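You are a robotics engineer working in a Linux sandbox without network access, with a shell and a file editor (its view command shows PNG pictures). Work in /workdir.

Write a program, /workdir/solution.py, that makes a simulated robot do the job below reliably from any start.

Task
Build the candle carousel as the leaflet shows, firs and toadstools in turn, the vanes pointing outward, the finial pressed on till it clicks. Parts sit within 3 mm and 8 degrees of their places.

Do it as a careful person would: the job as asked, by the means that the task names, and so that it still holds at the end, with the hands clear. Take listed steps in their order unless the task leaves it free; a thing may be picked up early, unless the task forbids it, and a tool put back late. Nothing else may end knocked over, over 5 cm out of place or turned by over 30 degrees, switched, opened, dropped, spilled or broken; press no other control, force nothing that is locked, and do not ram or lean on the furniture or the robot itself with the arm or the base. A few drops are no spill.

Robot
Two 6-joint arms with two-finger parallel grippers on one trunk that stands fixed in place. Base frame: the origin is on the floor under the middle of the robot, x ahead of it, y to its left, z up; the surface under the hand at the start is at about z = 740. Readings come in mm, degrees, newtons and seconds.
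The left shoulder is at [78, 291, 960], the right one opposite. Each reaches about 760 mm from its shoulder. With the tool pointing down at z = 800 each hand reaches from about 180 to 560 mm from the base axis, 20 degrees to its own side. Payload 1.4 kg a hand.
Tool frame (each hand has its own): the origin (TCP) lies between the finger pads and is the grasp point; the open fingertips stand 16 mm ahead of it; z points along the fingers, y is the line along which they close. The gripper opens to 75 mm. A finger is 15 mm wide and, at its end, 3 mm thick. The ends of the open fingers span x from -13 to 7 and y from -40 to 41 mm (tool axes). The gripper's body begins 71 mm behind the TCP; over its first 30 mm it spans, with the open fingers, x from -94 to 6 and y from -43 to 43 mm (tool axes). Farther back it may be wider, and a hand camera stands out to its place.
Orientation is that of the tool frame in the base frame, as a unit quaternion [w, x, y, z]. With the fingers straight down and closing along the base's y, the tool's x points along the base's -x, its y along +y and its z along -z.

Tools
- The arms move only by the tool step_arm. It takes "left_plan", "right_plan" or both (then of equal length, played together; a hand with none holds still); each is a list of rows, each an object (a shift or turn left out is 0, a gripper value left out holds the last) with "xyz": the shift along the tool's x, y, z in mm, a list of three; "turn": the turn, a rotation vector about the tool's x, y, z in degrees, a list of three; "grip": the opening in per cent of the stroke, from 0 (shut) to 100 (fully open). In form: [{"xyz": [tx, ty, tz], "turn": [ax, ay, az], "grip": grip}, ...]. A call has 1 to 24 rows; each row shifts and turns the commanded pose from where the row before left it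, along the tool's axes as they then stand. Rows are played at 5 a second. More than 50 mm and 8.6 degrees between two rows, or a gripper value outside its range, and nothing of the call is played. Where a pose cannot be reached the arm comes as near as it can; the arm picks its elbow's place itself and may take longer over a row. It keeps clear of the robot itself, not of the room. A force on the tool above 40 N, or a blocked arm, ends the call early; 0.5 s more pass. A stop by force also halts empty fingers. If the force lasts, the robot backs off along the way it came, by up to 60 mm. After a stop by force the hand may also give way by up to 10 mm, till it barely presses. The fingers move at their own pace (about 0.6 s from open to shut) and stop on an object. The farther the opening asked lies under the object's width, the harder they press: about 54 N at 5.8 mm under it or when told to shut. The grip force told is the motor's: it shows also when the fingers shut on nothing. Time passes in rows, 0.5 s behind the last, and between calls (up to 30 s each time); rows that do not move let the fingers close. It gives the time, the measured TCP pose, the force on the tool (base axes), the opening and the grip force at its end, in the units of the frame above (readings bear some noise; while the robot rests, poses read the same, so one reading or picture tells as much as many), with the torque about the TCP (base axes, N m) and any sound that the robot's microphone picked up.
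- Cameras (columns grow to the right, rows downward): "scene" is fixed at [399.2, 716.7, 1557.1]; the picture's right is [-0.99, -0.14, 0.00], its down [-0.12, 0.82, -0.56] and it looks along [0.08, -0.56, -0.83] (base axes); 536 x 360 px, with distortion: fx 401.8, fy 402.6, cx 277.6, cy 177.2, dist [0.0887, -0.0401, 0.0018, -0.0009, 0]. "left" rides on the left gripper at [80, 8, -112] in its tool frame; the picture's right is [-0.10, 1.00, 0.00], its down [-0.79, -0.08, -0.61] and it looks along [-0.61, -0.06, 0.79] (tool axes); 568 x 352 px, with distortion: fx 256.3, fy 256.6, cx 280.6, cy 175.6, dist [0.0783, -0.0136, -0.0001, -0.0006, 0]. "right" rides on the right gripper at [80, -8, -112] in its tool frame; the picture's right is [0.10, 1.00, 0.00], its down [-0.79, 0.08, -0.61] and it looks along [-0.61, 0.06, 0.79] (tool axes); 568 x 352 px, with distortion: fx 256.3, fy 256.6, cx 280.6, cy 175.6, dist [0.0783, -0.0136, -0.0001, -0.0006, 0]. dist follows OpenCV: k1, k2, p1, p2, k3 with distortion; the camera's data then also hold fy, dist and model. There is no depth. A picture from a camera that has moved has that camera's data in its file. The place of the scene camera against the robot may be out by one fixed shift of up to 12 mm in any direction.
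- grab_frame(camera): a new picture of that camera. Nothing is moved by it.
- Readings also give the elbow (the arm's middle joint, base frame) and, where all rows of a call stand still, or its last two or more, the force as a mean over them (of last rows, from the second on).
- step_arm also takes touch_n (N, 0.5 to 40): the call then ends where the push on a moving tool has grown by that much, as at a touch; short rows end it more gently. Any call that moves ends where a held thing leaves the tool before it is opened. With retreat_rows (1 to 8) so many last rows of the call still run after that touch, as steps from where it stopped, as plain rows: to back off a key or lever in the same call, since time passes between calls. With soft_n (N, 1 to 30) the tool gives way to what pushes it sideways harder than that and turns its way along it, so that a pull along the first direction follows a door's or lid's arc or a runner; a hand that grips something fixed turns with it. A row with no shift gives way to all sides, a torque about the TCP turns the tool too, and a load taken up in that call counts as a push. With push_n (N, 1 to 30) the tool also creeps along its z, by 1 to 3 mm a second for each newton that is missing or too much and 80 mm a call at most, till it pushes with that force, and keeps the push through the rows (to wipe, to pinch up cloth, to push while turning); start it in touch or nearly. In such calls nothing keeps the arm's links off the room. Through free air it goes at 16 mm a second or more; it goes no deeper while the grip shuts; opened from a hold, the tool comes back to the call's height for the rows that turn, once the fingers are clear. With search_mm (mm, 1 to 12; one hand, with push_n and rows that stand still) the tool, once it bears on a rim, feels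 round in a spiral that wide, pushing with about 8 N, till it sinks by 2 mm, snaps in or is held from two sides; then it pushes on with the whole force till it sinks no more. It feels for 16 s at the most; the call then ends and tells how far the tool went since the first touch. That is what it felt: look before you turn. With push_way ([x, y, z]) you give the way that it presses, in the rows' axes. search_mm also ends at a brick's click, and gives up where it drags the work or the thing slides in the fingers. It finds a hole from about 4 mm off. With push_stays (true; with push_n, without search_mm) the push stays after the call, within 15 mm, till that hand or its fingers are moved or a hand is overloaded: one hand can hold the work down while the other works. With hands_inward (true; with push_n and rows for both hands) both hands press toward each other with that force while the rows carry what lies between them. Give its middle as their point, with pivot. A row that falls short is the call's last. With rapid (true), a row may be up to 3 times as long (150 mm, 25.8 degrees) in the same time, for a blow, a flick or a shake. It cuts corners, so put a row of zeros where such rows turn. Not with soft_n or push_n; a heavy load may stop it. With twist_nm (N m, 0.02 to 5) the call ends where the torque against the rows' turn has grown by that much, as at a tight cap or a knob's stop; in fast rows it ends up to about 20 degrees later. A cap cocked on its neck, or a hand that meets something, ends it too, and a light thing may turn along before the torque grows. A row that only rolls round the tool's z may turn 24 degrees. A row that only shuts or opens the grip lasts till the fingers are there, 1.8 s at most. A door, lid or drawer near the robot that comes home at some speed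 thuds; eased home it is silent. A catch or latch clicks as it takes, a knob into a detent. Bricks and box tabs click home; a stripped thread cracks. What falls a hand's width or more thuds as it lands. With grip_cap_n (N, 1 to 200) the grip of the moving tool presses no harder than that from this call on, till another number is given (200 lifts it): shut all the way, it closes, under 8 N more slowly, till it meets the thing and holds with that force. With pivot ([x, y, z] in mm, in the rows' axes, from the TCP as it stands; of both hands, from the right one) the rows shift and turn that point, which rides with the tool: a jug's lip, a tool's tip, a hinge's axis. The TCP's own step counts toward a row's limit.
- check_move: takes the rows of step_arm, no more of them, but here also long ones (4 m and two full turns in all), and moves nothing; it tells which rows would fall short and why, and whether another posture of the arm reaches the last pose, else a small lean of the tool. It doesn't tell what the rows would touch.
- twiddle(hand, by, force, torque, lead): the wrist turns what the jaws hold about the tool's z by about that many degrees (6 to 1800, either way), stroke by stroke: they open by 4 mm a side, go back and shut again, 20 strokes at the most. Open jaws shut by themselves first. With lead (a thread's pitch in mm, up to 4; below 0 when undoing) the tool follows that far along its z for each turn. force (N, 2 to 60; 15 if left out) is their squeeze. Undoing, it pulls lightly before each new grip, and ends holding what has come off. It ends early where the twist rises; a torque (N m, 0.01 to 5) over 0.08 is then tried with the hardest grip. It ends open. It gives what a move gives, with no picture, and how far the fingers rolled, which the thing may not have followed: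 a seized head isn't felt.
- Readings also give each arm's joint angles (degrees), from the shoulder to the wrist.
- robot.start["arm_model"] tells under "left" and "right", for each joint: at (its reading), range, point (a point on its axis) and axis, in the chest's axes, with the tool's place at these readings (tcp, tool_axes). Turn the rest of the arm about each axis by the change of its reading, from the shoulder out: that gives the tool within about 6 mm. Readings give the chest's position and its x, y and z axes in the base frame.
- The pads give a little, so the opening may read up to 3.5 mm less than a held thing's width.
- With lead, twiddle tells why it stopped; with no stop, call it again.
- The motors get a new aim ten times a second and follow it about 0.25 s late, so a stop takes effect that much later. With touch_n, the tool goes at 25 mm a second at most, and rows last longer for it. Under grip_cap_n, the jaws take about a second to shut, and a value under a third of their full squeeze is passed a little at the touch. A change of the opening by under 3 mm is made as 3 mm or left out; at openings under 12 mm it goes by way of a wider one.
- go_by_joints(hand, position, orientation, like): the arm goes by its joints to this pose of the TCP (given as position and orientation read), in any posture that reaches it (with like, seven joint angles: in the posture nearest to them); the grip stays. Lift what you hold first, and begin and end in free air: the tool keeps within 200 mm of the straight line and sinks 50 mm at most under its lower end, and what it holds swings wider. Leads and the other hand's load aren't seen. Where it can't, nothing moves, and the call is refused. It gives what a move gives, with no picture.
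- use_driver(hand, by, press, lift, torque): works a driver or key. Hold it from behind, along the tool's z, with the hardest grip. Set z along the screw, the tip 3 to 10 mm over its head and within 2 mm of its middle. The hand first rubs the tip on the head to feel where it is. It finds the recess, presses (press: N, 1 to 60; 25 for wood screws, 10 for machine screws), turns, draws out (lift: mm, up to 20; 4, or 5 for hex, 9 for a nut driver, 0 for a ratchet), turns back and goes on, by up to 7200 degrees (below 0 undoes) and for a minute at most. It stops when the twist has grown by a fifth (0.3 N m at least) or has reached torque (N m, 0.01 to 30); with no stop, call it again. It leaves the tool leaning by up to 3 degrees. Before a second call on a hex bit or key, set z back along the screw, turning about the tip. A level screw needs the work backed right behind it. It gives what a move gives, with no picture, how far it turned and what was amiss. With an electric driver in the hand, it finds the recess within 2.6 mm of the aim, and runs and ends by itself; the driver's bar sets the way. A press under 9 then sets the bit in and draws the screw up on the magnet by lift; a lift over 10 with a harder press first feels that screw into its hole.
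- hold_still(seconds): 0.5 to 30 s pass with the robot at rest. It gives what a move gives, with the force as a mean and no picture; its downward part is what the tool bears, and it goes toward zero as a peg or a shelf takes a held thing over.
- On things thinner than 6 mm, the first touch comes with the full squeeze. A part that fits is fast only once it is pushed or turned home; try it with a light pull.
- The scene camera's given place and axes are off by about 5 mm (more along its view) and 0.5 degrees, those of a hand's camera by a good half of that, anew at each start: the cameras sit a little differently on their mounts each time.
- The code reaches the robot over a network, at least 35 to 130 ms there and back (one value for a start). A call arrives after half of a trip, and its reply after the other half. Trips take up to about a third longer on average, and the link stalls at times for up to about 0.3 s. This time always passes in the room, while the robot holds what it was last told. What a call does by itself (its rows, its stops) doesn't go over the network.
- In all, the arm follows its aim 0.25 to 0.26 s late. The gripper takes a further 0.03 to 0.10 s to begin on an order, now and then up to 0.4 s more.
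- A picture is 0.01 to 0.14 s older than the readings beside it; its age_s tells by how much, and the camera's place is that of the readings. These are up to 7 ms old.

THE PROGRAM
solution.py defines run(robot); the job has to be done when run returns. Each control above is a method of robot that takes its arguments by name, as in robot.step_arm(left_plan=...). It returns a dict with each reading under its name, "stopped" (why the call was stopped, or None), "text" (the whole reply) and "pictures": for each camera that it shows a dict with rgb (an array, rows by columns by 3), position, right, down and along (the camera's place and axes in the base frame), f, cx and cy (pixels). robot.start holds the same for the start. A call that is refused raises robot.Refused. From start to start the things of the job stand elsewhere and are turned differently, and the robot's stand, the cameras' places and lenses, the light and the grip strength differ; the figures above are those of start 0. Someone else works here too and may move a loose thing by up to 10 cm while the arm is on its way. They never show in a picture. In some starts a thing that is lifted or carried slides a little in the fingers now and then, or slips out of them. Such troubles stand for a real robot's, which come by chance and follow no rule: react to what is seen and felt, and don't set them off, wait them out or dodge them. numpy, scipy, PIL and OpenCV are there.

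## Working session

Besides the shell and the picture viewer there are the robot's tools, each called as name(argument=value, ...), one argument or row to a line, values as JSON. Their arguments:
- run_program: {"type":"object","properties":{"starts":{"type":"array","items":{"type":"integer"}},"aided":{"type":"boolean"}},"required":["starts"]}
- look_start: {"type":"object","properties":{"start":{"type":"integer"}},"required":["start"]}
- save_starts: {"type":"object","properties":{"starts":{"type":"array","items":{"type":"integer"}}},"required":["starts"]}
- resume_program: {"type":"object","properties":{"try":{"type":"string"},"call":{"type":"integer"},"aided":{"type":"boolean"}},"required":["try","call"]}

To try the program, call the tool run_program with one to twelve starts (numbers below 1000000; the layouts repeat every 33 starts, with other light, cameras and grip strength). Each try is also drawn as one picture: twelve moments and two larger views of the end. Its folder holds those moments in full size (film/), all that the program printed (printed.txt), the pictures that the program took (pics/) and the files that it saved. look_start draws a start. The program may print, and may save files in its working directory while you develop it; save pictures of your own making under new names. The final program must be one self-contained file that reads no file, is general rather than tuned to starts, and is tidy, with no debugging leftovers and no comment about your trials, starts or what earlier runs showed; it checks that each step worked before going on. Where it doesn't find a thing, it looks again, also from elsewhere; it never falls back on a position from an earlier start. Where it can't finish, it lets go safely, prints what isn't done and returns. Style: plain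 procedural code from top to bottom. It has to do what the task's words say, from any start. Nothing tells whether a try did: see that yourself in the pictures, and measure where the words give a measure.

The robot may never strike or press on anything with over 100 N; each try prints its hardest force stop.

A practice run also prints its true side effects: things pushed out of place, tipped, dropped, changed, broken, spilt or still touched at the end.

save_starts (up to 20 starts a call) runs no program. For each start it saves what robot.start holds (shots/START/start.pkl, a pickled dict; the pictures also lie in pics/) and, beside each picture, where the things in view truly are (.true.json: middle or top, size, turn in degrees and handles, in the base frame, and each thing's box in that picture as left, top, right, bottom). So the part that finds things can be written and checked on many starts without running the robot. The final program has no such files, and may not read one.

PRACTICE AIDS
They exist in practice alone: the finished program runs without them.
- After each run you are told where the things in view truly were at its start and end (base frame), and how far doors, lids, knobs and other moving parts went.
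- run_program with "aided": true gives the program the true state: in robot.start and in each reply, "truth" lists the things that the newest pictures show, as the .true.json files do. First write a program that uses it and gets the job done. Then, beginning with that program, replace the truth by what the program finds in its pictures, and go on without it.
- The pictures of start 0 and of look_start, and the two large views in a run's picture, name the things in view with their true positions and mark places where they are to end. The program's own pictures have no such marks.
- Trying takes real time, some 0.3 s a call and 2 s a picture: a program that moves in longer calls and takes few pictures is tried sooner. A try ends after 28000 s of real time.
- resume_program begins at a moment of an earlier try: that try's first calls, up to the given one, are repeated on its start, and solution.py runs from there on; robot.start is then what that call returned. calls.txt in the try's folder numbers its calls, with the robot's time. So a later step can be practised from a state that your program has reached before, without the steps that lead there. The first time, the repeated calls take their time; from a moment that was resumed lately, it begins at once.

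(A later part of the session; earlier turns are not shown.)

```bash
cd /workdir; cat src/j_steps.py
```

```text
# ---------------------------------------------------------------- taking, passing and setting the parts

def reach_for(job, hand, part, grasp, measure):
    """Brings the open fingers round a part from just before it, and again while they end too far off.

    A first run ends short of the part, to learn how far the arm falls off its aim.
    """
    aim_off, blocked = np.zeros(6), 0
    for short, gain in ((24, 0.8), (0, 0.9), (0, 0.7), (0, 0.6), (0, 0)):
        goal = world(part) @ grasp @ at(0, 0, -short)
        path = run_up(hand, goal, (short / 2 - 33) * goal[:3, 2], 3) + aim_off
        if not (follow(job, hand, path[:1], 12) and play(job, hand, path)):
            raise Setback(f'the {hand.name} hand was stopped on its way to the {part.kind}')
        measure()
        goal = world(part) @ grasp @ at(0, 0, -short)
        miss = apply(inv(goal), tool_pose(hand)[:3, 3])
        DEBUG('reach', miss, quiet=True)  #DEV
        blocked += not short and miss[2] < -6
        if not short and (abs(miss) < (1.6, 2.2, 1.8)).all() or blocked > 1:
            break
        held_back = 0 if short else min(miss[2] + 3, 0)
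        aim_off += gain * np.nan_to_num(joints_for(hand, goal @ at(0, 0, held_back)) - hand.q)
    DEBUG('reached', part.kind, gain, miss)  #DEV
    if norm(miss) > 5:
        back_off(job, hand)
        raise Setback(f'the {hand.name} hand does not get round the {part.kind}')


def back_off(job, hand):
    for distance in (BACK_OFF, 30, 18):
        if glide(job, hand, tool_pose(hand) @ at(0, 0, -distance), 5):
            return


def close_on(job, hand, part, grasp, width):
    """Shuts the fingers on a part, which then rides with the hand."""
    set_grip(job, hand, 0)
    pose = inv(tool_pose(hand)) @ world(part)
    part.T, part.parent = frame(-Y * apply(pose @ grasp, (0, 0, 0))) @ pose, hand.tool
    hand.held, hand.width, hand.setbacks, part.studied = part, width, 0, False


def open_and_leave(job, hand, width):
    """Opens the fingers a little and draws them back."""
    set_grip(job, hand, width + RELEASE)
    back_off(job, hand)


def draw_up(job, hand, height):
    """Lifts the held part, with a tremble that frees a peg from its hole. Lets go of one that stays stuck."""
    part, start = hand.held, tool_pose(hand)
    inward = unit((hand.origin - start)[:3, 3] * (1, 1, 0))
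    for tremble in (2.5, 4, 4):
        for share, slant, slack in ((1, 0, 4), (0.8, 0, 4), (0.65, 0, 4), (1, 0, 30), (1, 0.25, 30), (1, 0.5, 30)):
            rise = share * height + start[2, 3] - tool_pose(hand)[2, 3]
            if glide(job, hand, frame(rise * (UP + slant * inward)) @ tool_pose(hand), 2.5, tremble, slack):
                break
        view = look(job, hand)
        DEBUG('lift', height, tool_pose(hand)[:3, 3] - start[:3, 3], hand.force, quiet=tool_pose(hand)[2, 3] - start[2, 3] > height - 8)  #DEV
        if tool_pose(hand)[2, 3] - start[2, 3] > max(0.6 * height, height - 14):
            return view
        play(job, hand, [hand.q])
    forget(job, part)
    open_and_leave(job, hand, hand.width + 3)
    raise Setback(f'the {part.kind} does not come up')


def roomiest_gap(job, hand, tool, part, least):
    """The opening that keeps the fingers the farthest from all things on their way to or from a part.

    Nothing else may come between them.
    """
    around = surroundings(job, hand, partner=())
    others = apply(inv(tool), surroundings(job, hand, [part], partner=())[0].tree.data)
    widest = 2 * abs(others[between_pads(others, 0), 1]).min(initial=37.5)

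    def merit(gap):
        points, needs = gripper_points(gap)
        points = apply(tool @ frame(np.outer((0, 12, 24, 36), -UP)), points)
        return 4 * room(around, points, needs, 4).min() + around[0].tree.query(points[:, needs < 5])[0].min() - gap / 50

    return max(np.minimum(least + np.arange(0, 21, 4), max(widest, least)), key=merit)


def let_go(job, hand, part, width):
    """Opens the fingers as far as there is room, and draws them back from a part."""
    gap = roomiest_gap(job, hand, tool_pose(hand), part, width + RELEASE)
    DEBUG('let_go', round(gap - width), quiet=True)  #DEV
    set_grip(job, hand, gap)
    back_off(job, hand)


def take(job, pick):
    hand, part = pick.hand, pick.part

    def measure(doubt=0.5, widths=(3, 1.5)):
        view = look(job, hand)
        lines = fit_together(job, [view], [], [loose(part, spread(doubt, 2 * doubt), part.shape.middle)], widths)
        return view, agreement(lines)

    rest(job, other(job, hand))
    set_grip(job, hand, roomiest_gap(job, hand, world(part) @ pick.T, part, pick.width + OPENING))
    travel(job, hand, joints_for(hand, world(part) @ pick.T @ at(0, 0, -BACK_OFF)))
    before = part.T  #DEV
    view, (match, count) = measure(1.2, (7, 5, 3, 1.5))
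    DEBUG('before', part.kind, round(match, 2), count, view.found, offset(before, part.T, part.shape.middle))  #DEV
    if match < 0.33 and count > 15:
        PICTURE('gone', [view], apply(part.T, part.shape.middle), [part])  #DEV
        forget(job, part)
    notice_moves(job, view)
    if part not in job.parts:
        raise Setback(f'the {part.kind} is not where it was')
    reach_for(job, hand, part, pick.T, measure)
    close_on(job, hand, part, pick.T, pick.width)
    excess = hand.gap + SQUEEZE - pick.width
    if hand.gap < EMPTY or excess > 3.5 or excess < -1.6 and pick.number is not None:
        DEBUG('gap', hand.gap, pick.width)  #DEV
        forget(job, part)
        open_and_leave(job, hand, max(pick.width, hand.gap) + 3)
        raise Setback(f'the fingers did not close well on the {part.kind}')
    middle = apply(world(part), part.shape.middle)
    view = draw_up(job, hand, 178 - middle[2] if part.kind in ('beam', 'hub') and norm(middle[:2]) < 12 else 35)
    check_hold(job, hand, [view])
    PICTURE('took', [view], apply(world(part), part.shape.middle), [part], 90)  #DEV


def fingers_apart(giver, tool, width):
    """How far a hand's fingers are from those of another that is shut to a width at a tool pose."""
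    ours, theirs = (np.concatenate([apply(pose, FINGERS[side].skin + side * gap / 2 * Y) for side in (-1, 1)])
                    for pose, gap in ((world(giver.tool), giver.gap), (tool, width)))
    return cKDTree(ours).query(theirs)[0].min()


def hand_over(job, giver, swap):
    taker, part = other(job, giver), giver.held
    planned = fingers_apart(giver, world(part) @ swap.T, swap.width)

    def measure():
        meet_views(job, giver, both_views(job))
        if fingers_apart(giver, world(part) @ swap.T, swap.width) < np.clip(planned - 3, 0.5, 2.5):
            back_off(job, taker)
            raise Setback(f'the {part.kind} has slid in the {giver.name} hand')

    part.studied = False
    rest(job, taker)
    set_grip(job, taker, swap.width + OPENING)
    travel(job, giver, joints_for(giver, swap.tool))
    travel(job, taker, joints_for(taker, world(part) @ swap.T @ at(0, 0, -BACK_OFF)))
    measure()
    reach_for(job, taker, part, swap.T, measure)
    PICTURE('swap', both_views(job), apply(world(part), part.shape.middle), [part], 70)  #DEV
    set_grip(job, taker, 0)
    DEBUG('swap', round(fingers_apart(giver, world(taker.tool), swap.width), 1), swap.width, taker.gap)  #DEV
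    if abs(taker.gap + SQUEEZE - swap.width) > 4 or taker.gap < EMPTY:
        open_and_leave(job, taker, max(swap.width, taker.gap) + 4)
        raise Setback(f'the {taker.name} hand did not get the {part.kind}')
    close_on(job, taker, part, swap.T, swap.width)
    giver.held = None
    open_and_leave(job, giver, giver.width + 3)
    meet_views(job, taker, both_views(job))
    rest(job, giver)
    taker.fix = np.eye(4)


def lay_down(job, hand):
    """Puts the held part on a free bit of the mat, away from the carousel and as nearly at rest as the hand can."""
    rest(job, other(job, hand))
    part, around = hand.held, surroundings(job, hand)
    x, y, *attitude = RANDOM.uniform((-190, -380, -120, -15, -20), (90, 380, 120, 55, 20), (12000, 5)).T
    tools = frame(np.c_[x, y, 0 * x]) @ pointing(*attitude)
    tools[:, 2, 3] += 2 - ground_gap(part.shape, tools @ part.T)
    tools = tools[joint_room(joints_for(hand, tools)) > 4]
    middles, size = apply(tools @ part.T, part.shape.middle), min(part.shape.radius, 40)
    crowding = np.maximum(0, size + 35 - around[0].tree.query(middles)[0])
    wishes = (3 * middles[:, 2] + 1.5 * crowding + 0.3 * np.maximum(0, 190 - norm(middles[:, :2]))
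              + np.maximum(0, abs(middles[:, :2] + (80, 0)) - (95, 355)).sum(1)
              + norm(middles - world(part)[:3, 3]) / 25)
    best = np.argsort(wishes)[:300]
    for lift in (0, 6, 15):
        lifted = at(0, 0, lift) @ tools[best]
        costs = wishes[best] + pose_costs(hand, lifted[:, None], np.full(len(best), hand.width + RELEASE), around,
                                          40, 0, load_points(hand))[:, 0]
        if np.isfinite(costs).any():
            DEBUG('lay', part.kind, lift, middles[best[costs.argmin()]], round(costs.min()), crowding[best[costs.argmin()]].round())  #DEV
            travel(job, hand, joints_for(hand, at(0, 0, 40) @ lifted[costs.argmin()]))
            look(job, hand)
            glide(job, hand, lifted[costs.argmin()], 4)
            forget(job, part)
            open_and_leave(job, hand, hand.width + 3)
            return
    raise Setback(f'there is no room to lay the {part.kind} down')


def height_over(goal, part):
    return world(part)[2, 3] - world(goal)[2, 3]


def observe(job, hand, goal, depth, guides, anew=False):
    """Brings the other camera to watch a goal, and finds the held part and the guides in both cameras' views."""
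    mouth = world(goal)[:3, 3] + (depth + 8) * UP
    view = watch(job, other(job, hand), mouth, height_over(goal, hand.held) + 3, anew)
    views = [look(job, hand), view]
    check_hold(job, hand, views)
    follow_wheels(job, views, guides)
    check_hold(job, hand, views, guides)
    PICTURE('over', views, mouth, [hand.held, *guides])  #DEV


def line_up(job, hand, goal, height, guides, tremble):
    """Brings the held part to a height right over its goal, again and again, aiming off by its last miss."""
    part = hand.held
    mouths = block((-68, 0, 68), 0, 0) if part.kind == 'beam' else np.zeros((1, 3))

    def wanted(rise):
        poses = world(goal) @ SYMMETRY[part.kind]
        return at(0, 0, rise) @ poses[norm(turn_vector(poses @ inv(world(part)))).argmin()] @ inv(part.T)

    path, blocked, aimed_off = run_up(hand, wanted(height + 3), 9 * UP, tremble), 0, np.zeros(2)
    log = []  #DEV
    for gain in (1, 0.8, 0.5, 0.4, 0.35, 0.3, 0.3):
        if not (follow(job, hand, path[:1], 12) if norm(path[0] - hand.aim) > 4 else True) or not play(job, hand, path):
            raise Setback(f'the {part.kind} was stopped over its place')
        check_hold(job, hand, both_views(job), guides, (0.7, 1))
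        miss = apply(world(part), mouths) - apply(wanted(height) @ part.T, mouths)
        log.append(miss[len(miss) // 2].round(1))  #DEV
        aside, above = norm(miss[:, :2]).max(), miss[:, 2].mean()
        if aside < 0.8 and above < 2.5 or aside < 2.5 and above < -5.5:
            break
        blocked = blocked + 1 if above > 6 else 0
        held_aside = norm(aimed_off) > 12 and miss[:, :2].mean(0) @ unit(aimed_off) > 2.5
        if blocked > 1 and gain < 0.6 or held_aside or norm(miss).max() > 22:
            DEBUG('line_up', *log, hand.aim - hand.q, hand.force)  #DEV
            raise Setback(f'something is in the way of the {part.kind}')
        share = gain * min(1, 10 / norm(miss).max())
        aimed_off += share * miss[:, :2].mean(0)
        path += share * np.nan_to_num(joints_for(hand, wanted(height)) - hand.q)
    DEBUG('line_up', *log)  #DEV


def enter(job, hand, goal, depth, guides, tremble=4.2, enough=1.8):
    """Gets the held part's peg into its hole, or its hole onto its peg, which it meets so far above its goal."""
    part = hand.held
    for anew in (False, True, False, True):
        line_up(job, hand, goal, depth + 2, guides, tremble)
        for push, rows, wiggle in ((height_over(goal, part) - depth + 5, 2, 0), (1, 4, 2.5), (3, 3, 1.5)):
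            sink(job, hand, push, rows, wiggle)
            check_hold(job, hand, both_views(job), guides, (0.7, 1))
            DEBUG('entry', offset(world(goal), world(part))[:3] - depth * UP, hand.force)  #DEV
            inside, aside = depth - height_over(goal, part), norm(offset(world(goal), world(part))[:2])
            if inside > enough + 1.5 * ramp(aside, 1.2, 2.2):
                return
            if wiggle and inside < 1.5:
                break
        glide(job, hand, at(0, 0, 10) @ tool_pose(hand))
        if anew:
            observe(job, hand, goal, depth, guides, anew)
        else:
            follow_wheels(job, both_views(job), guides)
    raise Setback(f'the {part.kind} does not go into its place')


def thread_beam(job, hand, pose, guides):
    """Lowers the beam over the spindle's tip to just above the pillars. Returns its goal on their pins."""
    turntable, pillars = seated(job, 'turntable')[0], seated(job, 'pillar')
    tip = node(frame(apply(turntable.T, 150 * UP) * (1, 1, 0)) @ pose)
    enter(job, hand, tip, SEATS['beam'].depth, guides, enough=3.5)
    goal = node(frame(np.mean([apply(pillar.T, 118 * UP) for pillar in pillars], 0) * (1, 1, 0)) @ pose)
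    glide(job, hand, at(0, 0, 24) @ goal.T @ inv(hand.held.T), 4)
    return goal


def push_home(job, hand, goal, depth, guides):
    """Pushes the held part down, ever harder, until the pictures show it home or the finial has clicked."""
    part = hand.held
    sink(job, hand, height_over(goal, part) + 2, 8, 1.8)
    easy = hand.aim
    for force in PUSHES[part.kind]:
        press(job, hand, easy, force)
        if part.kind == 'finial' and job.clicked:
            DEBUG('clicked', force)  #DEV
            return
        check_hold(job, hand, both_views(job), guides, (0.7, 1))
        DEBUG('pushed', force, offset(world(goal), world(part)), hand.force, job.clicked, hand.q.round())  #DEV
        height, aside = height_over(goal, part), norm(offset(world(goal), world(part))[:2])
        if part.kind != 'finial' and height < 1.3 and aside < 8:
            return
        if aside > 8 or aside > 3 and height > depth / 2:
            break
    if aside > 8 or height > 3.5 or part.kind == 'finial':
        raise Setback(f'the {part.kind} does not go home')


def is_home(part):
    """Whether a seated part is on its seat."""
    pose = inv(part.seat.T) @ part.T
    turned = norm(turn_vector(pose)) if part.kind in ('vane', 'beam') else angle(pose[:3, 2], UP)
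    return norm(apply(pose, SEATS[part.kind].depth * UP / 2) - SEATS[part.kind].depth * UP / 2) < 2.5 and turned < 7.5


def unseat(job, part):
    for rider in riders(job, part):
        forget(job, rider)
    part.T, part.parent, part.seat, part.steady = world(part), None, None, False


def sitting_match(job, part, views):
    """Fits a part, from its seat on, to the views. Returns how well it then matches them."""
    guides, part.T = [part.parent] if part.parent else [], part.seat.T.copy()
    follow_wheels(job, views, [part, *guides])
    others = [body for body in with_riders(job, guides) if body is not part]
    match, count = agreement(fit_together(job, views, others, [loose(part, spread(1.5, 3))], (5, 3, 2, 1.2)), part)
    DEBUG('left', part.kind, round(match, 2), count, offset(part.seat.T, part.T), [offset(np.eye(4), g.T) for g in guides])  #DEV
    PICTURE('left', views[:2], apply(world(part), SEATS[part.kind].depth * UP), [part, *guides])  #DEV
    return match if count > 15 else SEEN


def examine(job, part):
    """Checks that a part which was let go is on its seat, in doubt from all sides. If not, it counts as loose."""
    match = sitting_match(job, part, both_views(job))
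    if part.kind == 'finial' and job.clicked:
        return
    if match < SEEN or not is_home(part):
        match = sitting_match(job, part, look_round(job, world(part)[:3, 3]))
    if match < SEEN - 0.06:
        forget(job, part)
        raise Setback(f'the {part.kind} is not on its seat')
    if not is_home(part):
        unseat(job, part)
        raise Setback(f'the {part.kind} does not sit right')
    part.steady = part.kind in ('pillar', 'candle', 'beam')


def set_on(job, hand, seating):
    """Sets the held part on a seat, with the other hand's camera watching, and lets go of it."""
    part, seat = hand.held, seating.seat
    guides = seated(job, *GUIDES.get(part.kind, []))
    set_world(seat, seating.T)
    rest(job, other(job, hand))
    above = joints_for(hand, frame(np.outer(seat.depth + np.array([22, 18, 14]), UP)) @ seating.T @ inv(part.T))
    travel(job, hand, above[np.minimum(joint_room(above), 0).argmax()])
    observe(job, hand, seat, seat.depth, guides)
    if plan_seating(job, hand, [seat], 1.8).cost == np.inf or norm(offset(seating.T, world(seat))[:3]) > 12:
        raise Setback(f'the {part.kind} has slid, or its seat has turned away')
    goal, depth = seat, seat.depth
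    job.clicked &= part.kind != 'finial'
    try:
        if part.kind == 'beam':
            goal, depth = thread_beam(job, hand, seating.T, guides), 12.1
        elif part.kind == 'hub':
            goal = node(frame(apply(guides[0].T, 150 * UP) * (1, 1, 0)) @ seating.T)
        enter(job, hand, goal, depth, guides, 3 if part.kind == 'beam' else 4.2)
        push_home(job, hand, goal, depth, guides)
    except Setback:
        job.unsure, part.studied = True, False
        if hand.held and height_over(seat, part) < seat.depth + 8:
            draw_up(job, hand, seat.depth + 18 - height_over(seat, part))
        raise
    play(job, hand, [hand.q])
    hand.held, part.T, part.parent, part.seat = None, seat.T.copy(), seat.parent, seat
    let_go(job, hand, part, hand.width)
    examine(job, part)


def presence(job, part, views):
    """How well a seated part matches the better ones of some views, and how many samples say so."""
    pose = part.T
    lines = fit([(view, part) for view in views], [swaying(part)], scene(job))[0]
    part.T = pose
    return agreement(sorted(lines, key=lambda line: line.match.mean())[len(lines) // 3:])


def review(job):
    """Looks at the carousel from all sides, and gives up the parts that are plainly no longer on it."""
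    job.unsure, hands = False, [hand for hand in job.hands if not hand.held]
    views = [view for hand in hands for view in look_round(job, 150 * UP, hand)]
    if len(views) < 2:
        return
    follow_wheels(job, views[::len(hands)], seated(job, *WHEELS))
    if seated(job, 'finial'):
        hub = seated(job, 'hub')[0]
        fit_together(job, views, riders(job, hub), [loose(hub, spread(3, 5))], (5, 3, 2, 1.2))
        DEBUG('lean', lean(job))  #DEV
    for part in seated(job, *SEATS):
        match, count = presence(job, part, views) if part in job.parts else (1, np.inf)
        REVIEW.append(f'{part.kind[:3]} {match:.2f}/{count}')  #DEV
        if match < SEEN or count < 25:
            nearer = [view for hand in hands for view in look_at_part(job, hand, part)]
            match, count = presence(job, part, views + nearer)
            REVIEW.append(f'>> {match:.2f}/{count}')  #DEV
        if match < 0.3 and count > 20:
            forget(job, part)
    DEBUG('review', len(views), *[REVIEW.pop(0) for _ in REVIEW[:]])  #DEV
    PICTURE('review', views[::len(hands)], 100 * UP, seated(job, *SEATS), 120)  #DEV
    find_seated(job, views)


def turn_wheel(job, stroke):
    """Turns the turntable or the hub by its axle."""
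    hand, wheel, degrees = stroke.hand, stroke.wheel, stroke.degrees
    axle = node(frame(wheel.T[:3, 3]) @ tilt(wheel.T[:3, 2], UP) @ frame(R=wheel.T[:3, :3]), kind=wheel.kind)
    DEBUG('turn', wheel.kind, degrees, hand.name, round(stroke.cost), stroke.T[:3, 3], angle(stroke.T[:3, 2], -UP))  #DEV
    rest(job, other(job, hand))
    set_grip(job, hand, stroke.width + OPENING)
    travel(job, hand, joints_for(hand, axle.T @ stroke.T @ at(0, 0, -BACK_OFF)))
    look(job, hand)
    reach_for(job, hand, axle, stroke.T, lambda: look(job, hand))
    set_grip(job, hand, 0)
    grip = inv(axle.T) @ tool_pose(hand)
    rows = joints_for(hand, axle.T @ spin(np.linspace(0, degrees, int(abs(degrees) / 3) + 2)[1:]) @ grip)
    play(job, hand, shaken(rows, 1, 1) + hand.aim - hand.q)
    wheel.T = wheel.T @ spin(turn_vector(inv(axle.T) @ tool_pose(hand) @ inv(grip))[2])
    play(job, hand, [hand.q])
    let_go(job, hand, wheel, stroke.width + 3)
    inspect_wheel(job, hand, wheel)


def lean(job):
    """Where the finial's middle is, seen from above."""
    return apply(world(seated(job, 'finial')[0]), BALL * UP) * (1, 1, 0)


def set_upright(job):
    """Rights a carousel that leans, by narrowing the fingers round the finial where it ought to be."""
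    job.rightings += 1
    finial, grasps, picks = seated(job, 'finial')[0], GRASPS['finial'], []
    place = node(at(0, 0, world(finial)[2, 3]), kind='finial')
    spins = ROUND[abs(ROUND[:, :3, 1] @ unit(lean(job))) > 0.9]
    for hand in job.hands:
        around = surroundings(job, hand, [finial], partner=())
        costs, best = best_poses(hand, place.T @ spins, grasps, 2 * OPENING, around, 0)
        k = (costs + grasps.cost).argmin()
        picks.append(Bag(cost=costs[k], hand=hand, T=spins[best[k]] @ grasps.T[k], width=grasps.width[k]))
    pick = min(picks, key=lambda pick: pick.cost)
    DEBUG('upright', lean(job), pick.hand.name, round(pick.cost, 1), describe(pick))  #DEV
    if pick.cost == np.inf:
        raise Setback('there is no way to right the carousel')
    job.unsure, hand = True, pick.hand
    rest(job, other(job, hand))
    set_grip(job, hand, pick.width + 2 * OPENING)
    travel(job, hand, joints_for(hand, place.T @ pick.T @ at(0, 0, -BACK_OFF)))
    look(job, hand)
    reach_for(job, hand, place, pick.T, lambda: look(job, hand))
    set_grip(job, hand, pick.width + 1)
    let_go(job, hand, finial, pick.width + OPENING)
    hub = finial.parent
    hub.T = at(0, 0, hub.T[2, 3]) @ tilt(hub.T[:3, 2], UP) @ frame(R=hub.T[:3, :3])


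def inspect_wheel(job, hand, wheel):
    """Finds how a wheel stands, from above."""
    target = apply(wheel.T, MARKS[wheel.kind].point)
    poses = view_poses(hand, target, 220, 300)
    cost = angle(poses.ways, -UP) + 0.2 * poses.distance + 20 * poses.across
    view = go_and_look(job, hand, poses, cost, target + ring(30, 6, 8), with_riders(job, [wheel]))
    if view is not None:
        find_spin(job, [view], wheel)
        fit_together(job, [view], with_riders(job, [wheel]))
        PICTURE('wheel', [view], target, with_riders(job, [wheel]), 90)  #DEV
```

```bash
cd /workdir; cat src/k_run.py src/i_track.py
```

```text
# ---------------------------------------------------------------- the job

STEPS = [('turntable',), ('fir', 'toadstool'), ('pillar',), ('candle',), ('beam',), ('hub',), ('vane',), ('finial',)]
TROUBLES = (Setback, ValueError, IndexError)  # the last two: a fit or a search had nothing to go on
PATIENCE = 25
MOST_LEAN = 3.8
ASIDE = np.array([40.0, -25, 5, 75, 0, 0])


def still_due(job, kinds):
    return [kind for kind in kinds if len(seated(job, kind)) < COUNTS[kind]]


def stroke_toward_robot(job, seats):
    """A stroke that turns a wheel so that one of its seats comes nearer to the robot, or None."""
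    degrees = min([(340 - np.degrees(np.arctan2(*world(seat)[1::-1, 3]))) % 360 - 180 for seat in seats], key=abs)
    return plan_stroke(job, seats[0].parent, degrees) if abs(degrees) > 15 else None


def fetch(job, kinds):
    """Takes the part that is the easiest to set, or first turns its wheel if its seats are hard to get at.

    Vanes behind the bare base are moved before the building begins. Of the parts that are due, those on the carousel
    go first, and so do vanes close to it, before the fan hangs over them.
    """
    early = plan_early_pick(job) if job.early_picks < 4 and not seated(job, *SEATS) else None
    if early:
        DEBUG('fetch early', early.hand.name, round(early.effort), describe(early), apply(early.part.T, early.part.shape.middle).round())  #DEV
        job.early_picks += 1
        take(job, early)
        return
    if 'finial' in kinds and not lying(job, 'finial')[0].studied:
        study_finial(job, lying(job, 'finial')[0])
    close = [part for part in lying(job, *kinds) if norm(world(part)[:2, 3]) < 90
             or part.kind == 'vane' and norm(apply(part.T, part.shape.middle)) < 205]
    close = [part for part in close if part.kind == close[0].kind]
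    pick = close and plan_pick(job, close, next_seats(job, close[0].kind))
    if not pick or pick.onward == np.inf:
        picks = [plan_pick(job, lying(job, kind), next_seats(job, kind)) for kind in kinds if lying(job, kind)]
        pick = min(filter(None, picks), key=pick_cost, default=None)
    if pick is None:
        forget(job, RANDOM.choice(lying(job, *kinds)))
        raise Setback(f'there is no way to take a {kinds[0]}')
    DEBUG('fetch', pick.part.kind, pick.hand.name, round(pick.effort), np.round(pick.onward), pick.number, describe(pick), apply(pick.part.T, pick.part.shape.middle).round(), round(angle(pick.part.T[:3, 2], UP)))  #DEV
    awkward = pick.part.kind in ('fir', 'toadstool', 'vane') and pick.onward > TOO_DEAR
    stroke = stroke_toward_robot(job, free_seats(job, pick.part.kind)) if awkward else None
    if stroke:
        turn_wheel(job, stroke)
    else:
        take(job, pick)


def deliver(job, hand):
    """Sets the held part, or first passes it to the other hand, or lays it down to take it anew."""
    part = hand.held
    match = check_hold(job, hand, [look(job, hand)])
    if part.kind == 'finial':
        if apply(part.T, BALL * UP)[2] > 13:
            lay_down(job, hand)
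            raise Setback('the finial has slid to the fingertips')
        if not part.studied:
            find_hole(job, hand)
        match = float(part.hole_seen)
    elif match < (0.33 if part.studied else 0.5) or not part.studied and hand.gap < 4:
        match = study_hold(job, hand)
    if match < 0.36:
        lay_down(job, hand)
        raise Setback(f'it is not to be seen how the {part.kind} sits in the hand')
    seats = next_seats(job, part.kind)
    seating = plan_seating(job, hand, seats)
    least = min(seating.cost, 3 * TOO_DEAR)
    stroke = plan_turn(job, hand, seats, least) if seats[0].parent and least > TURN_COST + 8 else None
    least = stroke.cost if stroke else least
    swap = plan_swap(job, hand, seats, least) if least > SWAP_COST + 10 else None
    DEBUG('deliver', part.kind, hand.name, round(seating.cost, 1), stroke and round(stroke.cost, 1), swap and (round(swap.cost), describe(swap)))  #DEV
    if swap:
        hand_over(job, hand, swap)
    elif stroke:
        turn_wheel(job, stroke)
    elif seating.cost < np.inf:
        set_on(job, hand, seating)
        if part.kind in WHEELS:
            rest(job, other(job, hand))
            inspect_wheel(job, hand, part)
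        job.unsure |= part.kind == 'finial'
    else:
        lay_down(job, hand)
        raise Setback(f'the {part.kind} cannot be set from this grasp')


def advance(job, kinds):
    """Does the next thing toward setting the parts of the kinds."""
    holders = [hand for hand in job.hands if hand.held]
    job.last_seen = job.last_seen if any(missing(job, kind) for kind in COUNTS) else None
    if job.blocked:
        untangle(job)
    elif job.unsure:
        review(job)
    elif not kinds:
        set_upright(job)
    elif holders and job.last_seen is None:
        due = holders[0].held.kind in kinds or holders[0].held.kind == 'vane' and seated(job, 'hub')
        (deliver if due and holders[0].setbacks < 7 else lay_down)(job, holders[0])
    elif not lying(job, *kinds) or job.last_seen is not None:
        thorough = job.last_seen is None
        search(job)
        for hand in job.hands:
            hand.meetings = meeting_tools(job, hand)
        if thorough and not lying(job, *kinds):
            raise Setback(f'no {kinds[0]} is to be seen')
    else:
        fetch(job, kinds)


def build(job):
    """Works through the leaflet's steps until all are done, or until there is no more progress."""
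    most = 0
    for _ in range(350):
        step = next((step for step in STEPS if still_due(job, step)), STEPS[-1])
        if len(seated(job, *SEATS)) > most:
            most, job.setbacks = len(seated(job, *SEATS)), 0
        done = not still_due(job, step) and not job.unsure and (norm(lean(job)) < MOST_LEAN or job.rightings > 2)
        if done or job.setbacks > PATIENCE:
            return
        CHECKPOINT(job)  #DEV
        reviewing = job.unsure
        try:
            advance(job, still_due(job, step))
        except (*TROUBLES, job.robot.Refused) as trouble:
            print('Setback:', trouble)
            DEBUG('SETBACK', trouble, '' if isinstance(trouble, Setback) else 'CRASH ' + __import__('traceback').format_exc())  #DEV
            job.setbacks, job.blocked = job.setbacks + 1, isinstance(trouble, Blocked)
            for hand in job.hands:
                hand.setbacks += 1
                if not at_rest(hand):
                    hand.shunned.append(hand.q)
                    job.unsure |= most > 0 and not reviewing and norm(tool_pose(hand)[:3, 3] - 90 * UP) < 150


def attempt(job, step, *arguments):
    try:
        step(job, *arguments)
    except (*TROUBLES, job.robot.Refused) as trouble:
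        print('Setback:', trouble)


def finish(job):
    """Lets go of what is held, takes the hands clear and tells what is left undone."""
    for hand in 3 * job.hands:
        attempt(job, untangle)
        if hand.held:
            attempt(job, lay_down, hand)
    for hand in job.hands:
        attempt(job, travel, hand, mirrored(hand, ASIDE))
    undone = {kind: COUNTS[kind] - len(seated(job, kind)) for kind in still_due(job, COUNTS)}
    if undone:
        print(f'Not done: these parts are not in their places: {undone}')
    else:
        print('The carousel is built.' if job.clicked else 'Not done: the finial is on, but was not heard to click.')


def run(robot):
    job = new_job(robot)
    for hand in job.hands:
        follow(job, hand, [mirrored(hand, REST)])
    build(job)
    finish(job)


REVIEW = []  #DEV
DEBUG = FOUND = PICTURE = CHECKPOINT = odd = describe = lambda *a, **k: None  #DEV


# ---------------------------------------------------------------- following the parts with the cameras
# Each kind has seats on the kit or on a carrier. The depth is how far a part goes down from its first touch.

def seats_on(carrier, poses, depth):
    return Bag(carrier=carrier, poses=poses, depth=depth)


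FIGURE_SEATS = seats_on('turntable', frame(ring(33, 4, 26.3)), 7.5)
SEATS = dict(turntable=seats_on(None, [at(0, 0, 7.8)], 21.8), fir=FIGURE_SEATS, toadstool=FIGURE_SEATS,
             pillar=seats_on(None, [T @ at(0, 0, 4.7) for T in PILLAR_HOLES], 13),
             candle=seats_on(None, frame(CUPS + BASE_TOP * UP), 12),
             beam=seats_on(None, [at(0, 0, 112.4) @ spin(90)], 45.4),
             hub=seats_on(None, [at(0, 0, 137.8)], 20),
             vane=seats_on('hub', spin(np.arange(0, 360, 60)) @ at(28, 0, 10.6), 11.4),
             finial=seats_on('hub', [at(0, 0, 39.8)], 8.2))
GUIDES = dict(fir=['turntable'], toadstool=['turntable'], beam=['turntable', 'pillar'], hub=['turntable'],
              vane=['hub'], finial=['hub'])
WHEELS = dict(turntable=90, hub=60)
SEEN = 0.42
EMPTY, SQUEEZE = 0.45, 1.2


def seated(job, *kinds):
    return [part for part in job.parts if part.kind in kinds and part.seat is not None]


def lying(job, *kinds):
    return [part for part in job.parts if part.kind in kinds and part.seat is None and part.parent is None]


def free_seats(job, kind):
    """The empty seats for a kind. Firs and toadstools take theirs in turn."""
    row = SEATS[kind]
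    taken = {part.seat.number: part.kind for part in seated(job, *SEATS) if SEATS[part.kind] is row}
    carrier = seated(job, row.carrier)[0] if row.carrier else None
    return [node(T, carrier, depth=row.depth, number=k) for k, T in enumerate(row.poses) if k not in taken
            and (row is not FIGURE_SEATS or all((j - k) % 2 == (name != kind) for j, name in taken.items()))]


def next_seats(job, kind):
    """The seats to fill next. The far candles go first, since the near ones would stand in their way."""
    seats = free_seats(job, kind)
    return [seat for seat in seats if kind == 'candle' and seat.T[0, 3] > 0] or seats


def swaying(part):
    """Lets a fit move a seated part as far as it has play on its seat."""
    if part.kind in WHEELS:
        return loose(part, spread(1, (2, 2, 8)))
    unknown = loose(part, spread(0.5, (2, 2, 4)), SEATS[part.kind].depth * UP * (part.kind != 'beam'))
    unknown.prior = part.seat.T
    return unknown


def with_riders(job, parts):
    return [*parts, *[rider for part in parts for rider in riders(job, part)]]


def fit_together(job, views, parts, unknowns=(), widths=(4, 2, 1.2)):
    """Fits the cameras, the seated parts and the parts that the unknowns free to the views. Returns the contours."""
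    bodies = [*parts, *[unknown.node for unknown in unknowns]]
    unknowns = [*[loose(view.tool, view.doubt) for view in views], *map(swaying, parts), *unknowns]
    lines = fit([(view, body) for view in views for body in (*bodies, *view.marks)], unknowns, scene(job), widths)[0]
    for view in views:
        if view.tool is view.hand.tool:
            view.hand.fix = inv(modelled_pose(view.hand, view.hand.q, view.hand.errors)) @ view.tool.T
    return lines


def spin_match(job, views, wheel, degrees):
    """How well a wheel's holes, and the parts on it, match the views when it is turned about so far. Also its pose."""
    bodies = [body for body in with_riders(job, [wheel]) if body.kind != 'finial']
    poses, wheel.T = [body.T for body in bodies], wheel.T @ spin(degrees)
    free = [loose(wheel, spread(0.5, (1, 1, 3))), *map(swaying, bodies[1:])] if bodies[1:] else []
    lines = fit([(view, body) for view in views for body in bodies], free, scene(job), (3, 2) if free else (2,))[0]
    matches = [np.concatenate([[]] + [line.match[(line.left == DARK) | (body is not wheel)]
                                      for line in lines if line.body is body]) for body in bodies]
    result = np.mean([(match.sum() + 3) / (len(match) + 10) for match in matches]), wheel.T
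    for body, pose in zip(bodies, poses):
        body.T = pose
    return result


def find_spin(job, views, wheel):
    """Turns the turntable or the hub until its holes, and the parts on it, lie on those in the views."""
    carried = [rider for rider in riders(job, wheel) if rider.kind != 'finial']
    turns = np.arange(-WHEELS[wheel.kind] / 2, WHEELS[wheel.kind] / 2, 3)
    results = [spin_match(job, views, wheel, 0)]
    if carried and results[0][0] > 0.5:
        turns = []
    elif carried:
        for view in views:
            view.covered = mask_of(view, view.blockers + [hand.held for hand in job.hands if hand.held])
        turns = np.arange(-180, 180, 1.5)
        scores = sum(rate(views, part.shape, wheel.T @ spin(turns) @ part.T, 60) for part in carried)
        peaks = scores == np.max([np.roll(scores, k) for k in range(-8, 9)], 0)
        turns = turns[peaks][np.argsort(-scores[peaks])[:4]]
    results += [spin_match(job, views, wheel, degrees) for degrees in turns]
    turns = np.r_[0, turns]
    best = np.argmax([match for match, _ in results] - 0.05 * ramp(abs(turns), 0, 20))
    DEBUG('spin', wheel.kind, turns[best], str(np.sort([r[0] for r in results])[-4:].round(2)), round(results[0][0], 2), quiet=not best and results[0][0] > .5)  #DEV
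    if results[best][0] > 0.33:
        wheel.T = results[best][1]


def follow_wheels(job, views, parts):
    for wheel in parts:
        if wheel.kind in WHEELS:
            find_spin(job, views, wheel)


def find_seated(job, views):
    """Finds the parts that were given up for lost but sit on a seat."""
    for kind, row in SEATS.items():
        for seat in free_seats(job, kind) if row.carrier is None or seated(job, row.carrier) else []:
            part = new_part(kind, world(seat))
            near = views_of(job, views, apply(part.T, MARKS[kind].point), 6) if missing(job, kind) else []
            if len(near) > 1 and refine(job, part, near, spread(1, 2), (3, 1.5)) > SURE:
                part.T, part.parent, part.seat = inv(world(seat) @ inv(seat.T)) @ part.T, seat.parent, seat
                if is_home(part):
                    job.parts.append(part)
                    follow_wheels(job, near[:3], [part])


def in_hand(part, shift, degrees):
    """Lets a fit move a held part, mostly as it can slide and turn between the pads."""
    doubt = spread(shift * np.array([1, 0.5, 1]), degrees * np.array([0.6, 1, 0.6]), world(part.parent))
    return loose(part, doubt, apply(inv(part.T), (0, 0, 0)))


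def straightened(part, width):
    """The poses that a held part would have if the fingers had turned it straight, to about a width."""
    spots = part.T @ np.array([pinch[0] for pinch in PINCHES[part.kind]])
    fitting = np.array([abs(pinch[1] - width) < 2.5 for pinch in PINCHES[part.kind]])
    spots = spots[angle(spots[:, :3, 1], Y) < (np.where(fitting, 115, 0) if fitting.any() else 55)]
    turns = at(0, 0, 8) @ tilt(spots[:, :3, 1], Y) @ at(0, 0, -8)
    return frame(-Y * (turns @ spots)[:, :3, 3]) @ turns @ part.T


def misfit(hand):
    return width_error(hand.held.shape, hand.held.T, hand.gap + SQUEEZE)


def find_held(job, hand, views):
    """Looks for a held part round where it should be, as it may have slid. Returns how well it then matches."""
    part, poses = hand.held, [hand.held.T]
    for view in views:
        view.covered = mask_of(view, view.blockers)
    searches = [([part.T], (7, 1, 7, 6, 14, 6))]
    if part.kind == 'vane':
        searches += [(straightened(part, hand.gap + SQUEEZE), (size, 0.5, size, 2, 3 * size, 2)) for size in (4, 9)]
    for guesses, spreads in searches:
        if len(guesses):
            steps = RANDOM.normal(size=(5000, 6)) * spreads * np.repeat([1, part.kind != 'finial'], 3)
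            trials = world(hand.tool) @ frame(steps[:, :3]) @ turn(steps[:, 3:]) @ RANDOM.choice(guesses, len(steps))
            poses += [inv(world(hand.tool)) @ pose for pose in narrowed(views, part.kind, trials, 4, False)]
    results = []
    for part.T in poses:
        match, count = agreement(fit([(view, part) for view in views], [in_hand(part, 3, 5)], scene(job))[0])
        merit = (match * count + 12) / (count + 40) - 0.2 * ramp(misfit(hand), 3, 10) - 0.05 * bool(results)
        results.append(Bag(merit=merit, match=match, T=part.T))
    best = max(results, key=lambda result: result.merit)
    part.T = best.T
    DEBUG('find_held', [round(r.merit, 2) for r in results], round(best.match, 2), round(misfit(hand)), offset(poses[0], part.T, apply(inv(poses[0]), (0, 0, 0))))  #DEV
    return best.match


def check_hold(job, hand, views, guides=(), doubt=(1.5, 3)):
    """Fits the held part, and the seated ones that it goes on, to the views. Gives it up if it isn't there."""
    part, before = hand.held, hand.held.T
    lines = fit_together(job, views, with_riders(job, guides), [in_hand(part, *doubt)])
    match, count = agreement(lines, part)
    DEBUG('hold', part.kind, [round(agreement([l for l in lines if l.view is v], part)[0], 2) for v in views], count, hand.gap, round(misfit(hand)), offset(before, part.T, apply(inv(before), (0, 0, 0))), quiet=doubt[0] < 1 and match > .6)  #DEV
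    worst = min([line.match.mean() for line in lines if line.body is part and len(line.match) > 20], default=1)
    if hand.gap > EMPTY and (worst < 0.45 or abs(hand.gap + SQUEEZE - hand.width) > 2 or misfit(hand) > 8):
        part.T = before
        match, hand.width = find_held(job, hand, views), hand.gap + SQUEEZE
    if hand.gap < EMPTY:
        PICTURE('lost', views, apply(world(hand.tool), (0, 0, 0)), [part])  #DEV
        forget(job, part)
        raise Setback(f'the {part.kind} is not in the {hand.name} hand')
    return (match if count > 20 else 0.7) - 0.2 * (part.kind == 'vane' and misfit(hand) > 8)


def both_views(job):
    return [look(job, hand) for hand in job.hands]


def watch(job, hand, target, descent, anew):
    """Brings a hand's camera to where it sees a target across the other camera's line of sight, and looks.

    It looks along the holder's line of closing if it can, leaves the holder room to come down and, when it looks
    anew, does so from another side.
    """
    holder = other(job, hand)
    poses, tool = view_poses(hand, target, 190, 340), tool_pose(holder)
    theirs, ours = (unit(target - apply(tool_pose(h), h.mount[:3, 3])) for h in (holder, hand))
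    cost = (60 * abs(poses.ways @ theirs) - 15 * abs(poses.ways @ tool[:3, 1]) + 0.2 * poses.distance
            + 20 * poses.across + 0.5 * abs(angle(poses.ways, -UP) - 60) + 25 * poses.base_hidden
            + strain(hand, poses.q) + 60 * anew * ramp(-angle(poses.ways, ours), -45, -15))
    points = target + np.r_[ring(5, 4, -5), ring(5, 4, 15)]
    view = go_and_look(job, hand, poses, cost, points, [holder.held], (0, descent / 2, descent))
    if view is None and job.setbacks < 3 and not anew:
        raise Setback(f'the {hand.name} camera cannot see the place of the {holder.held.kind}')
    return view or look(job, hand)


def notice_moves(job, view):
    """Forgets the loose parts that aren't where a view should plainly show them."""
    for part in lying(job, *SHAPES):
        if view.found and norm(apply(part.T, part.shape.middle) - eye(view)) < 380:
            trial = new_part(part.kind, part.T)
            others = [body for body in scene(job) if body is not part]
            lines = fit([(view, trial)], [loose(trial, spread(1.5, 2))], [*others, trial], (3, 1.5))[0]
            match, count = agreement(lines)
            if count > 30 and match < 0.45:  #DEV
                DEBUG('weak', part.kind, round(match, 2), count)  #DEV
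            if count > 30 and match < 0.25:
                PICTURE('moved', [view], apply(part.T, part.shape.middle), [part])  #DEV
                forget(job, part)


def step_across(view, image, poses, radius, count):
    """By how much an image rises outward across the circles round the z axes of poses."""
    uv = pixels(view, apply(poses, ring(radius, count)))
    normal = unit((np.roll(uv, -1, 1) - np.roll(uv, 1, 1))[..., ::-1] * (1, -1))
    normal *= 1.2 * np.sign((normal * (uv - uv.mean(1, keepdims=True))).sum(-1, keepdims=True))
    return sample(image, uv + normal) - sample(image, uv - normal)


def see_hole(view, finial):
    """Turns the finial's pose to its hole if a view shows that: a dark spot in an even, golden flat with a rim."""
    centre, ways = apply(world(finial), BALL * UP), unit(RANDOM.normal(size=(24000, 3)))
    ways = ways[angle(ways, eye(view) - centre) < 72]
    ways = ways[in_sight(eye(view), centre + BALL * ways, view.blockers)]
    r, g, b = cv2.split(np.log(view.image + 4))
    light, gold = np.log(view.image[..., :2].mean(2) + 12), ramp(g - b, 0.15, 0.45) * ramp(r - b, 0.3, 0.7)

    def scores(poses):
        spot = np.sort(np.tanh(step_across(view, light, poses, 2.75, 14) / 0.2))[:, :10].mean(1)
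        rim = np.sort(np.tanh(abs(step_across(view, light, poses, 6.7, 20)) / 0.15))[:, :16].mean(1)
        flat = np.sort(sample(light, pixels(view, apply(poses, ring(4.8, 14)))))
        golden = np.sort(sample(gold, pixels(view, apply(poses, np.r_[ring(5.2, 14), ring(2.5, 6)]))))[:, :8].mean(1)
        return (spot + 0.5 * rim + golden - 0.6 * np.minimum(flat[:, -2] - flat[:, 1], 1)
                - 0.01 * norm(apply(poses, BALL * UP) - centre) ** 2
                - 0.5 * ramp(angle(-poses[:, :3, 2], eye(view) - centre), 55, 85))

    if len(ways) < 100:
        return False
    poses = (frame(centre + 0.9 * RANDOM.normal(size=ways.shape)) @ tilt(-world(finial)[:3, 2], ways)
             @ frame(R=world(finial)[:3, :3]) @ at(0, 0, -BALL))
    for size in (1, 0.5):
        steps = size * RANDOM.normal(size=(50, 40, 6)) * (0.5, 0.5, 0.5, 3, 3, 3)
        poses = nudged(poses[np.argsort(-scores(poses))[:40]], steps).reshape(-1, 4, 4)
    best = poses[scores(poses).argmax()]
    DEBUG('hole', scores(best[None])[0].round(2), angle(best[:3, 2], world(finial)[:3, 2]).round(), angle(-best[:3, 2], eye(view) - centre).round(), angle(-best[:3, 2], UP).round())  #DEV
    if scores(best[None])[0] < 1.88:
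        return False
    set_world(finial, best)
    finial.hole_seen = True
    return True


def meet_views(job, hand, views):
    """Fits a held part to views in the free air, where each arm's place is found from the other one's fingers."""
    for view in views:
        view.doubt = view.doubt + spread(3, 0.4) * (view.hand is not hand)
        view.marks = view.blockers[3:5]
        for finger in view.marks:
            finger.doubt = 1.2
    fit_together(job, views, [], [in_hand(hand.held, 0.5, 1)], (12, 8, 5, 3))
    return check_hold(job, hand, views)


def show(job, hand, sides, point):
    """Holds a part out with one of some sides of the hand toward the other camera. Returns both views, if any."""
    viewer, q = other(job, hand), joints_for(hand, hand.meetings)
    toward = unit((-0.2, viewer.side, 0.6))
    costs = np.min([angle(hand.meetings[:, :3, :3] @ side, toward) for side in sides], 0)
    costs += 2 * (strain(hand, q) + overhang(hand.meetings))
    rest(job, viewer)
    visit(job, hand, q[np.argsort(costs)[:200]])
    centre, way = apply(world(hand.held), point), max(sides @ world(hand.tool)[:3, :3].T, key=toward.dot)
    view = look_from(job, viewer, hand.held, centre, way)
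    return [] if view is None else [look(job, hand), view]


def study_hold(job, hand):
    """Finds how a part sits in a hand by showing it to the other camera. Returns how well it then matches."""
    part = hand.held
    views = show(job, hand, unit([(0, 1, 0.25), (0, -1, 0.25)]), part.shape.middle) or [look(job, hand)]
    meet_views(job, hand, views)
    find_held(job, hand, views)
    part.studied, match = True, check_hold(job, hand, views)
    PICTURE('study', views, apply(world(part), part.shape.middle), [part, *views[-1].marks], 70)  #DEV
    return match


def study_finial(job, finial):
    """Looks at the loose finial from above and from its sides: if it has rolled, its hole shows."""
    centre, views = apply(finial.T, BALL * UP), []
    hand = min(job.hands, key=lambda hand: norm(hand.origin[:3, 3] - centre))
    rest(job, other(job, hand))
    finial.studied = True
    for way in unit([UP, *ring(1.1, 4, 1, 45)]):
        view = look_from(job, hand, finial, centre, way)
        if view is not None:
            views.append(view)
            refine(job, finial, views, spread(1.5, 0.01), (4, 2.5, 1.5))
            seen = see_hole(view, finial)
            PICTURE('lying', [view], centre, [finial], 20)  #DEV
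            if seen:
                refine(job, finial, views, spread(1, 5), (2, 1.2))
                return


def find_hole(job, hand):
    """Shows the held finial to the other camera from several sides until its hole is seen.

    A hole that was seen before is taken on trust, unless it should plainly show and doesn't.
    """
    finial, views = hand.held, [look(job, hand)]
    sides = unit([-finial.T[:3, 2], (0, 0, 1), (1, 0, 0.3), (-1, 0, 0.3), (0, 1, 0.8), (0, -1, 0.8)])
    trusted, finial.hole_seen, finial.studied = finial.hole_seen, see_hole(views[0], finial), True
    for k, side in enumerate(sides):
        if not (finial.hole_seen or k and (trusted or angle(side, sides[0]) < 30)):
            views = show(job, hand, side[None], BALL * UP)
            if views:
                meet_views(job, hand, views)
                finial.hole_seen = see_hole(views[1], finial) or see_hole(views[0], finial)
                flat, origin = world(finial), eye(views[1])
                trusted &= (angle(-flat[:3, 2], origin - flat[:3, 3]) > 35
                            or not in_sight(origin, apply(flat, ring(6, 6)), views[1].blockers).all())
                PICTURE('hole', views, apply(world(finial), BALL * UP), [finial], 20)  #DEV
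    if finial.hole_seen:
        fit_together(job, views, [], [loose(finial, spread(1.5, 5), BALL * UP)], (3, 2, 1.2))
    finial.hole_seen |= trusted
```

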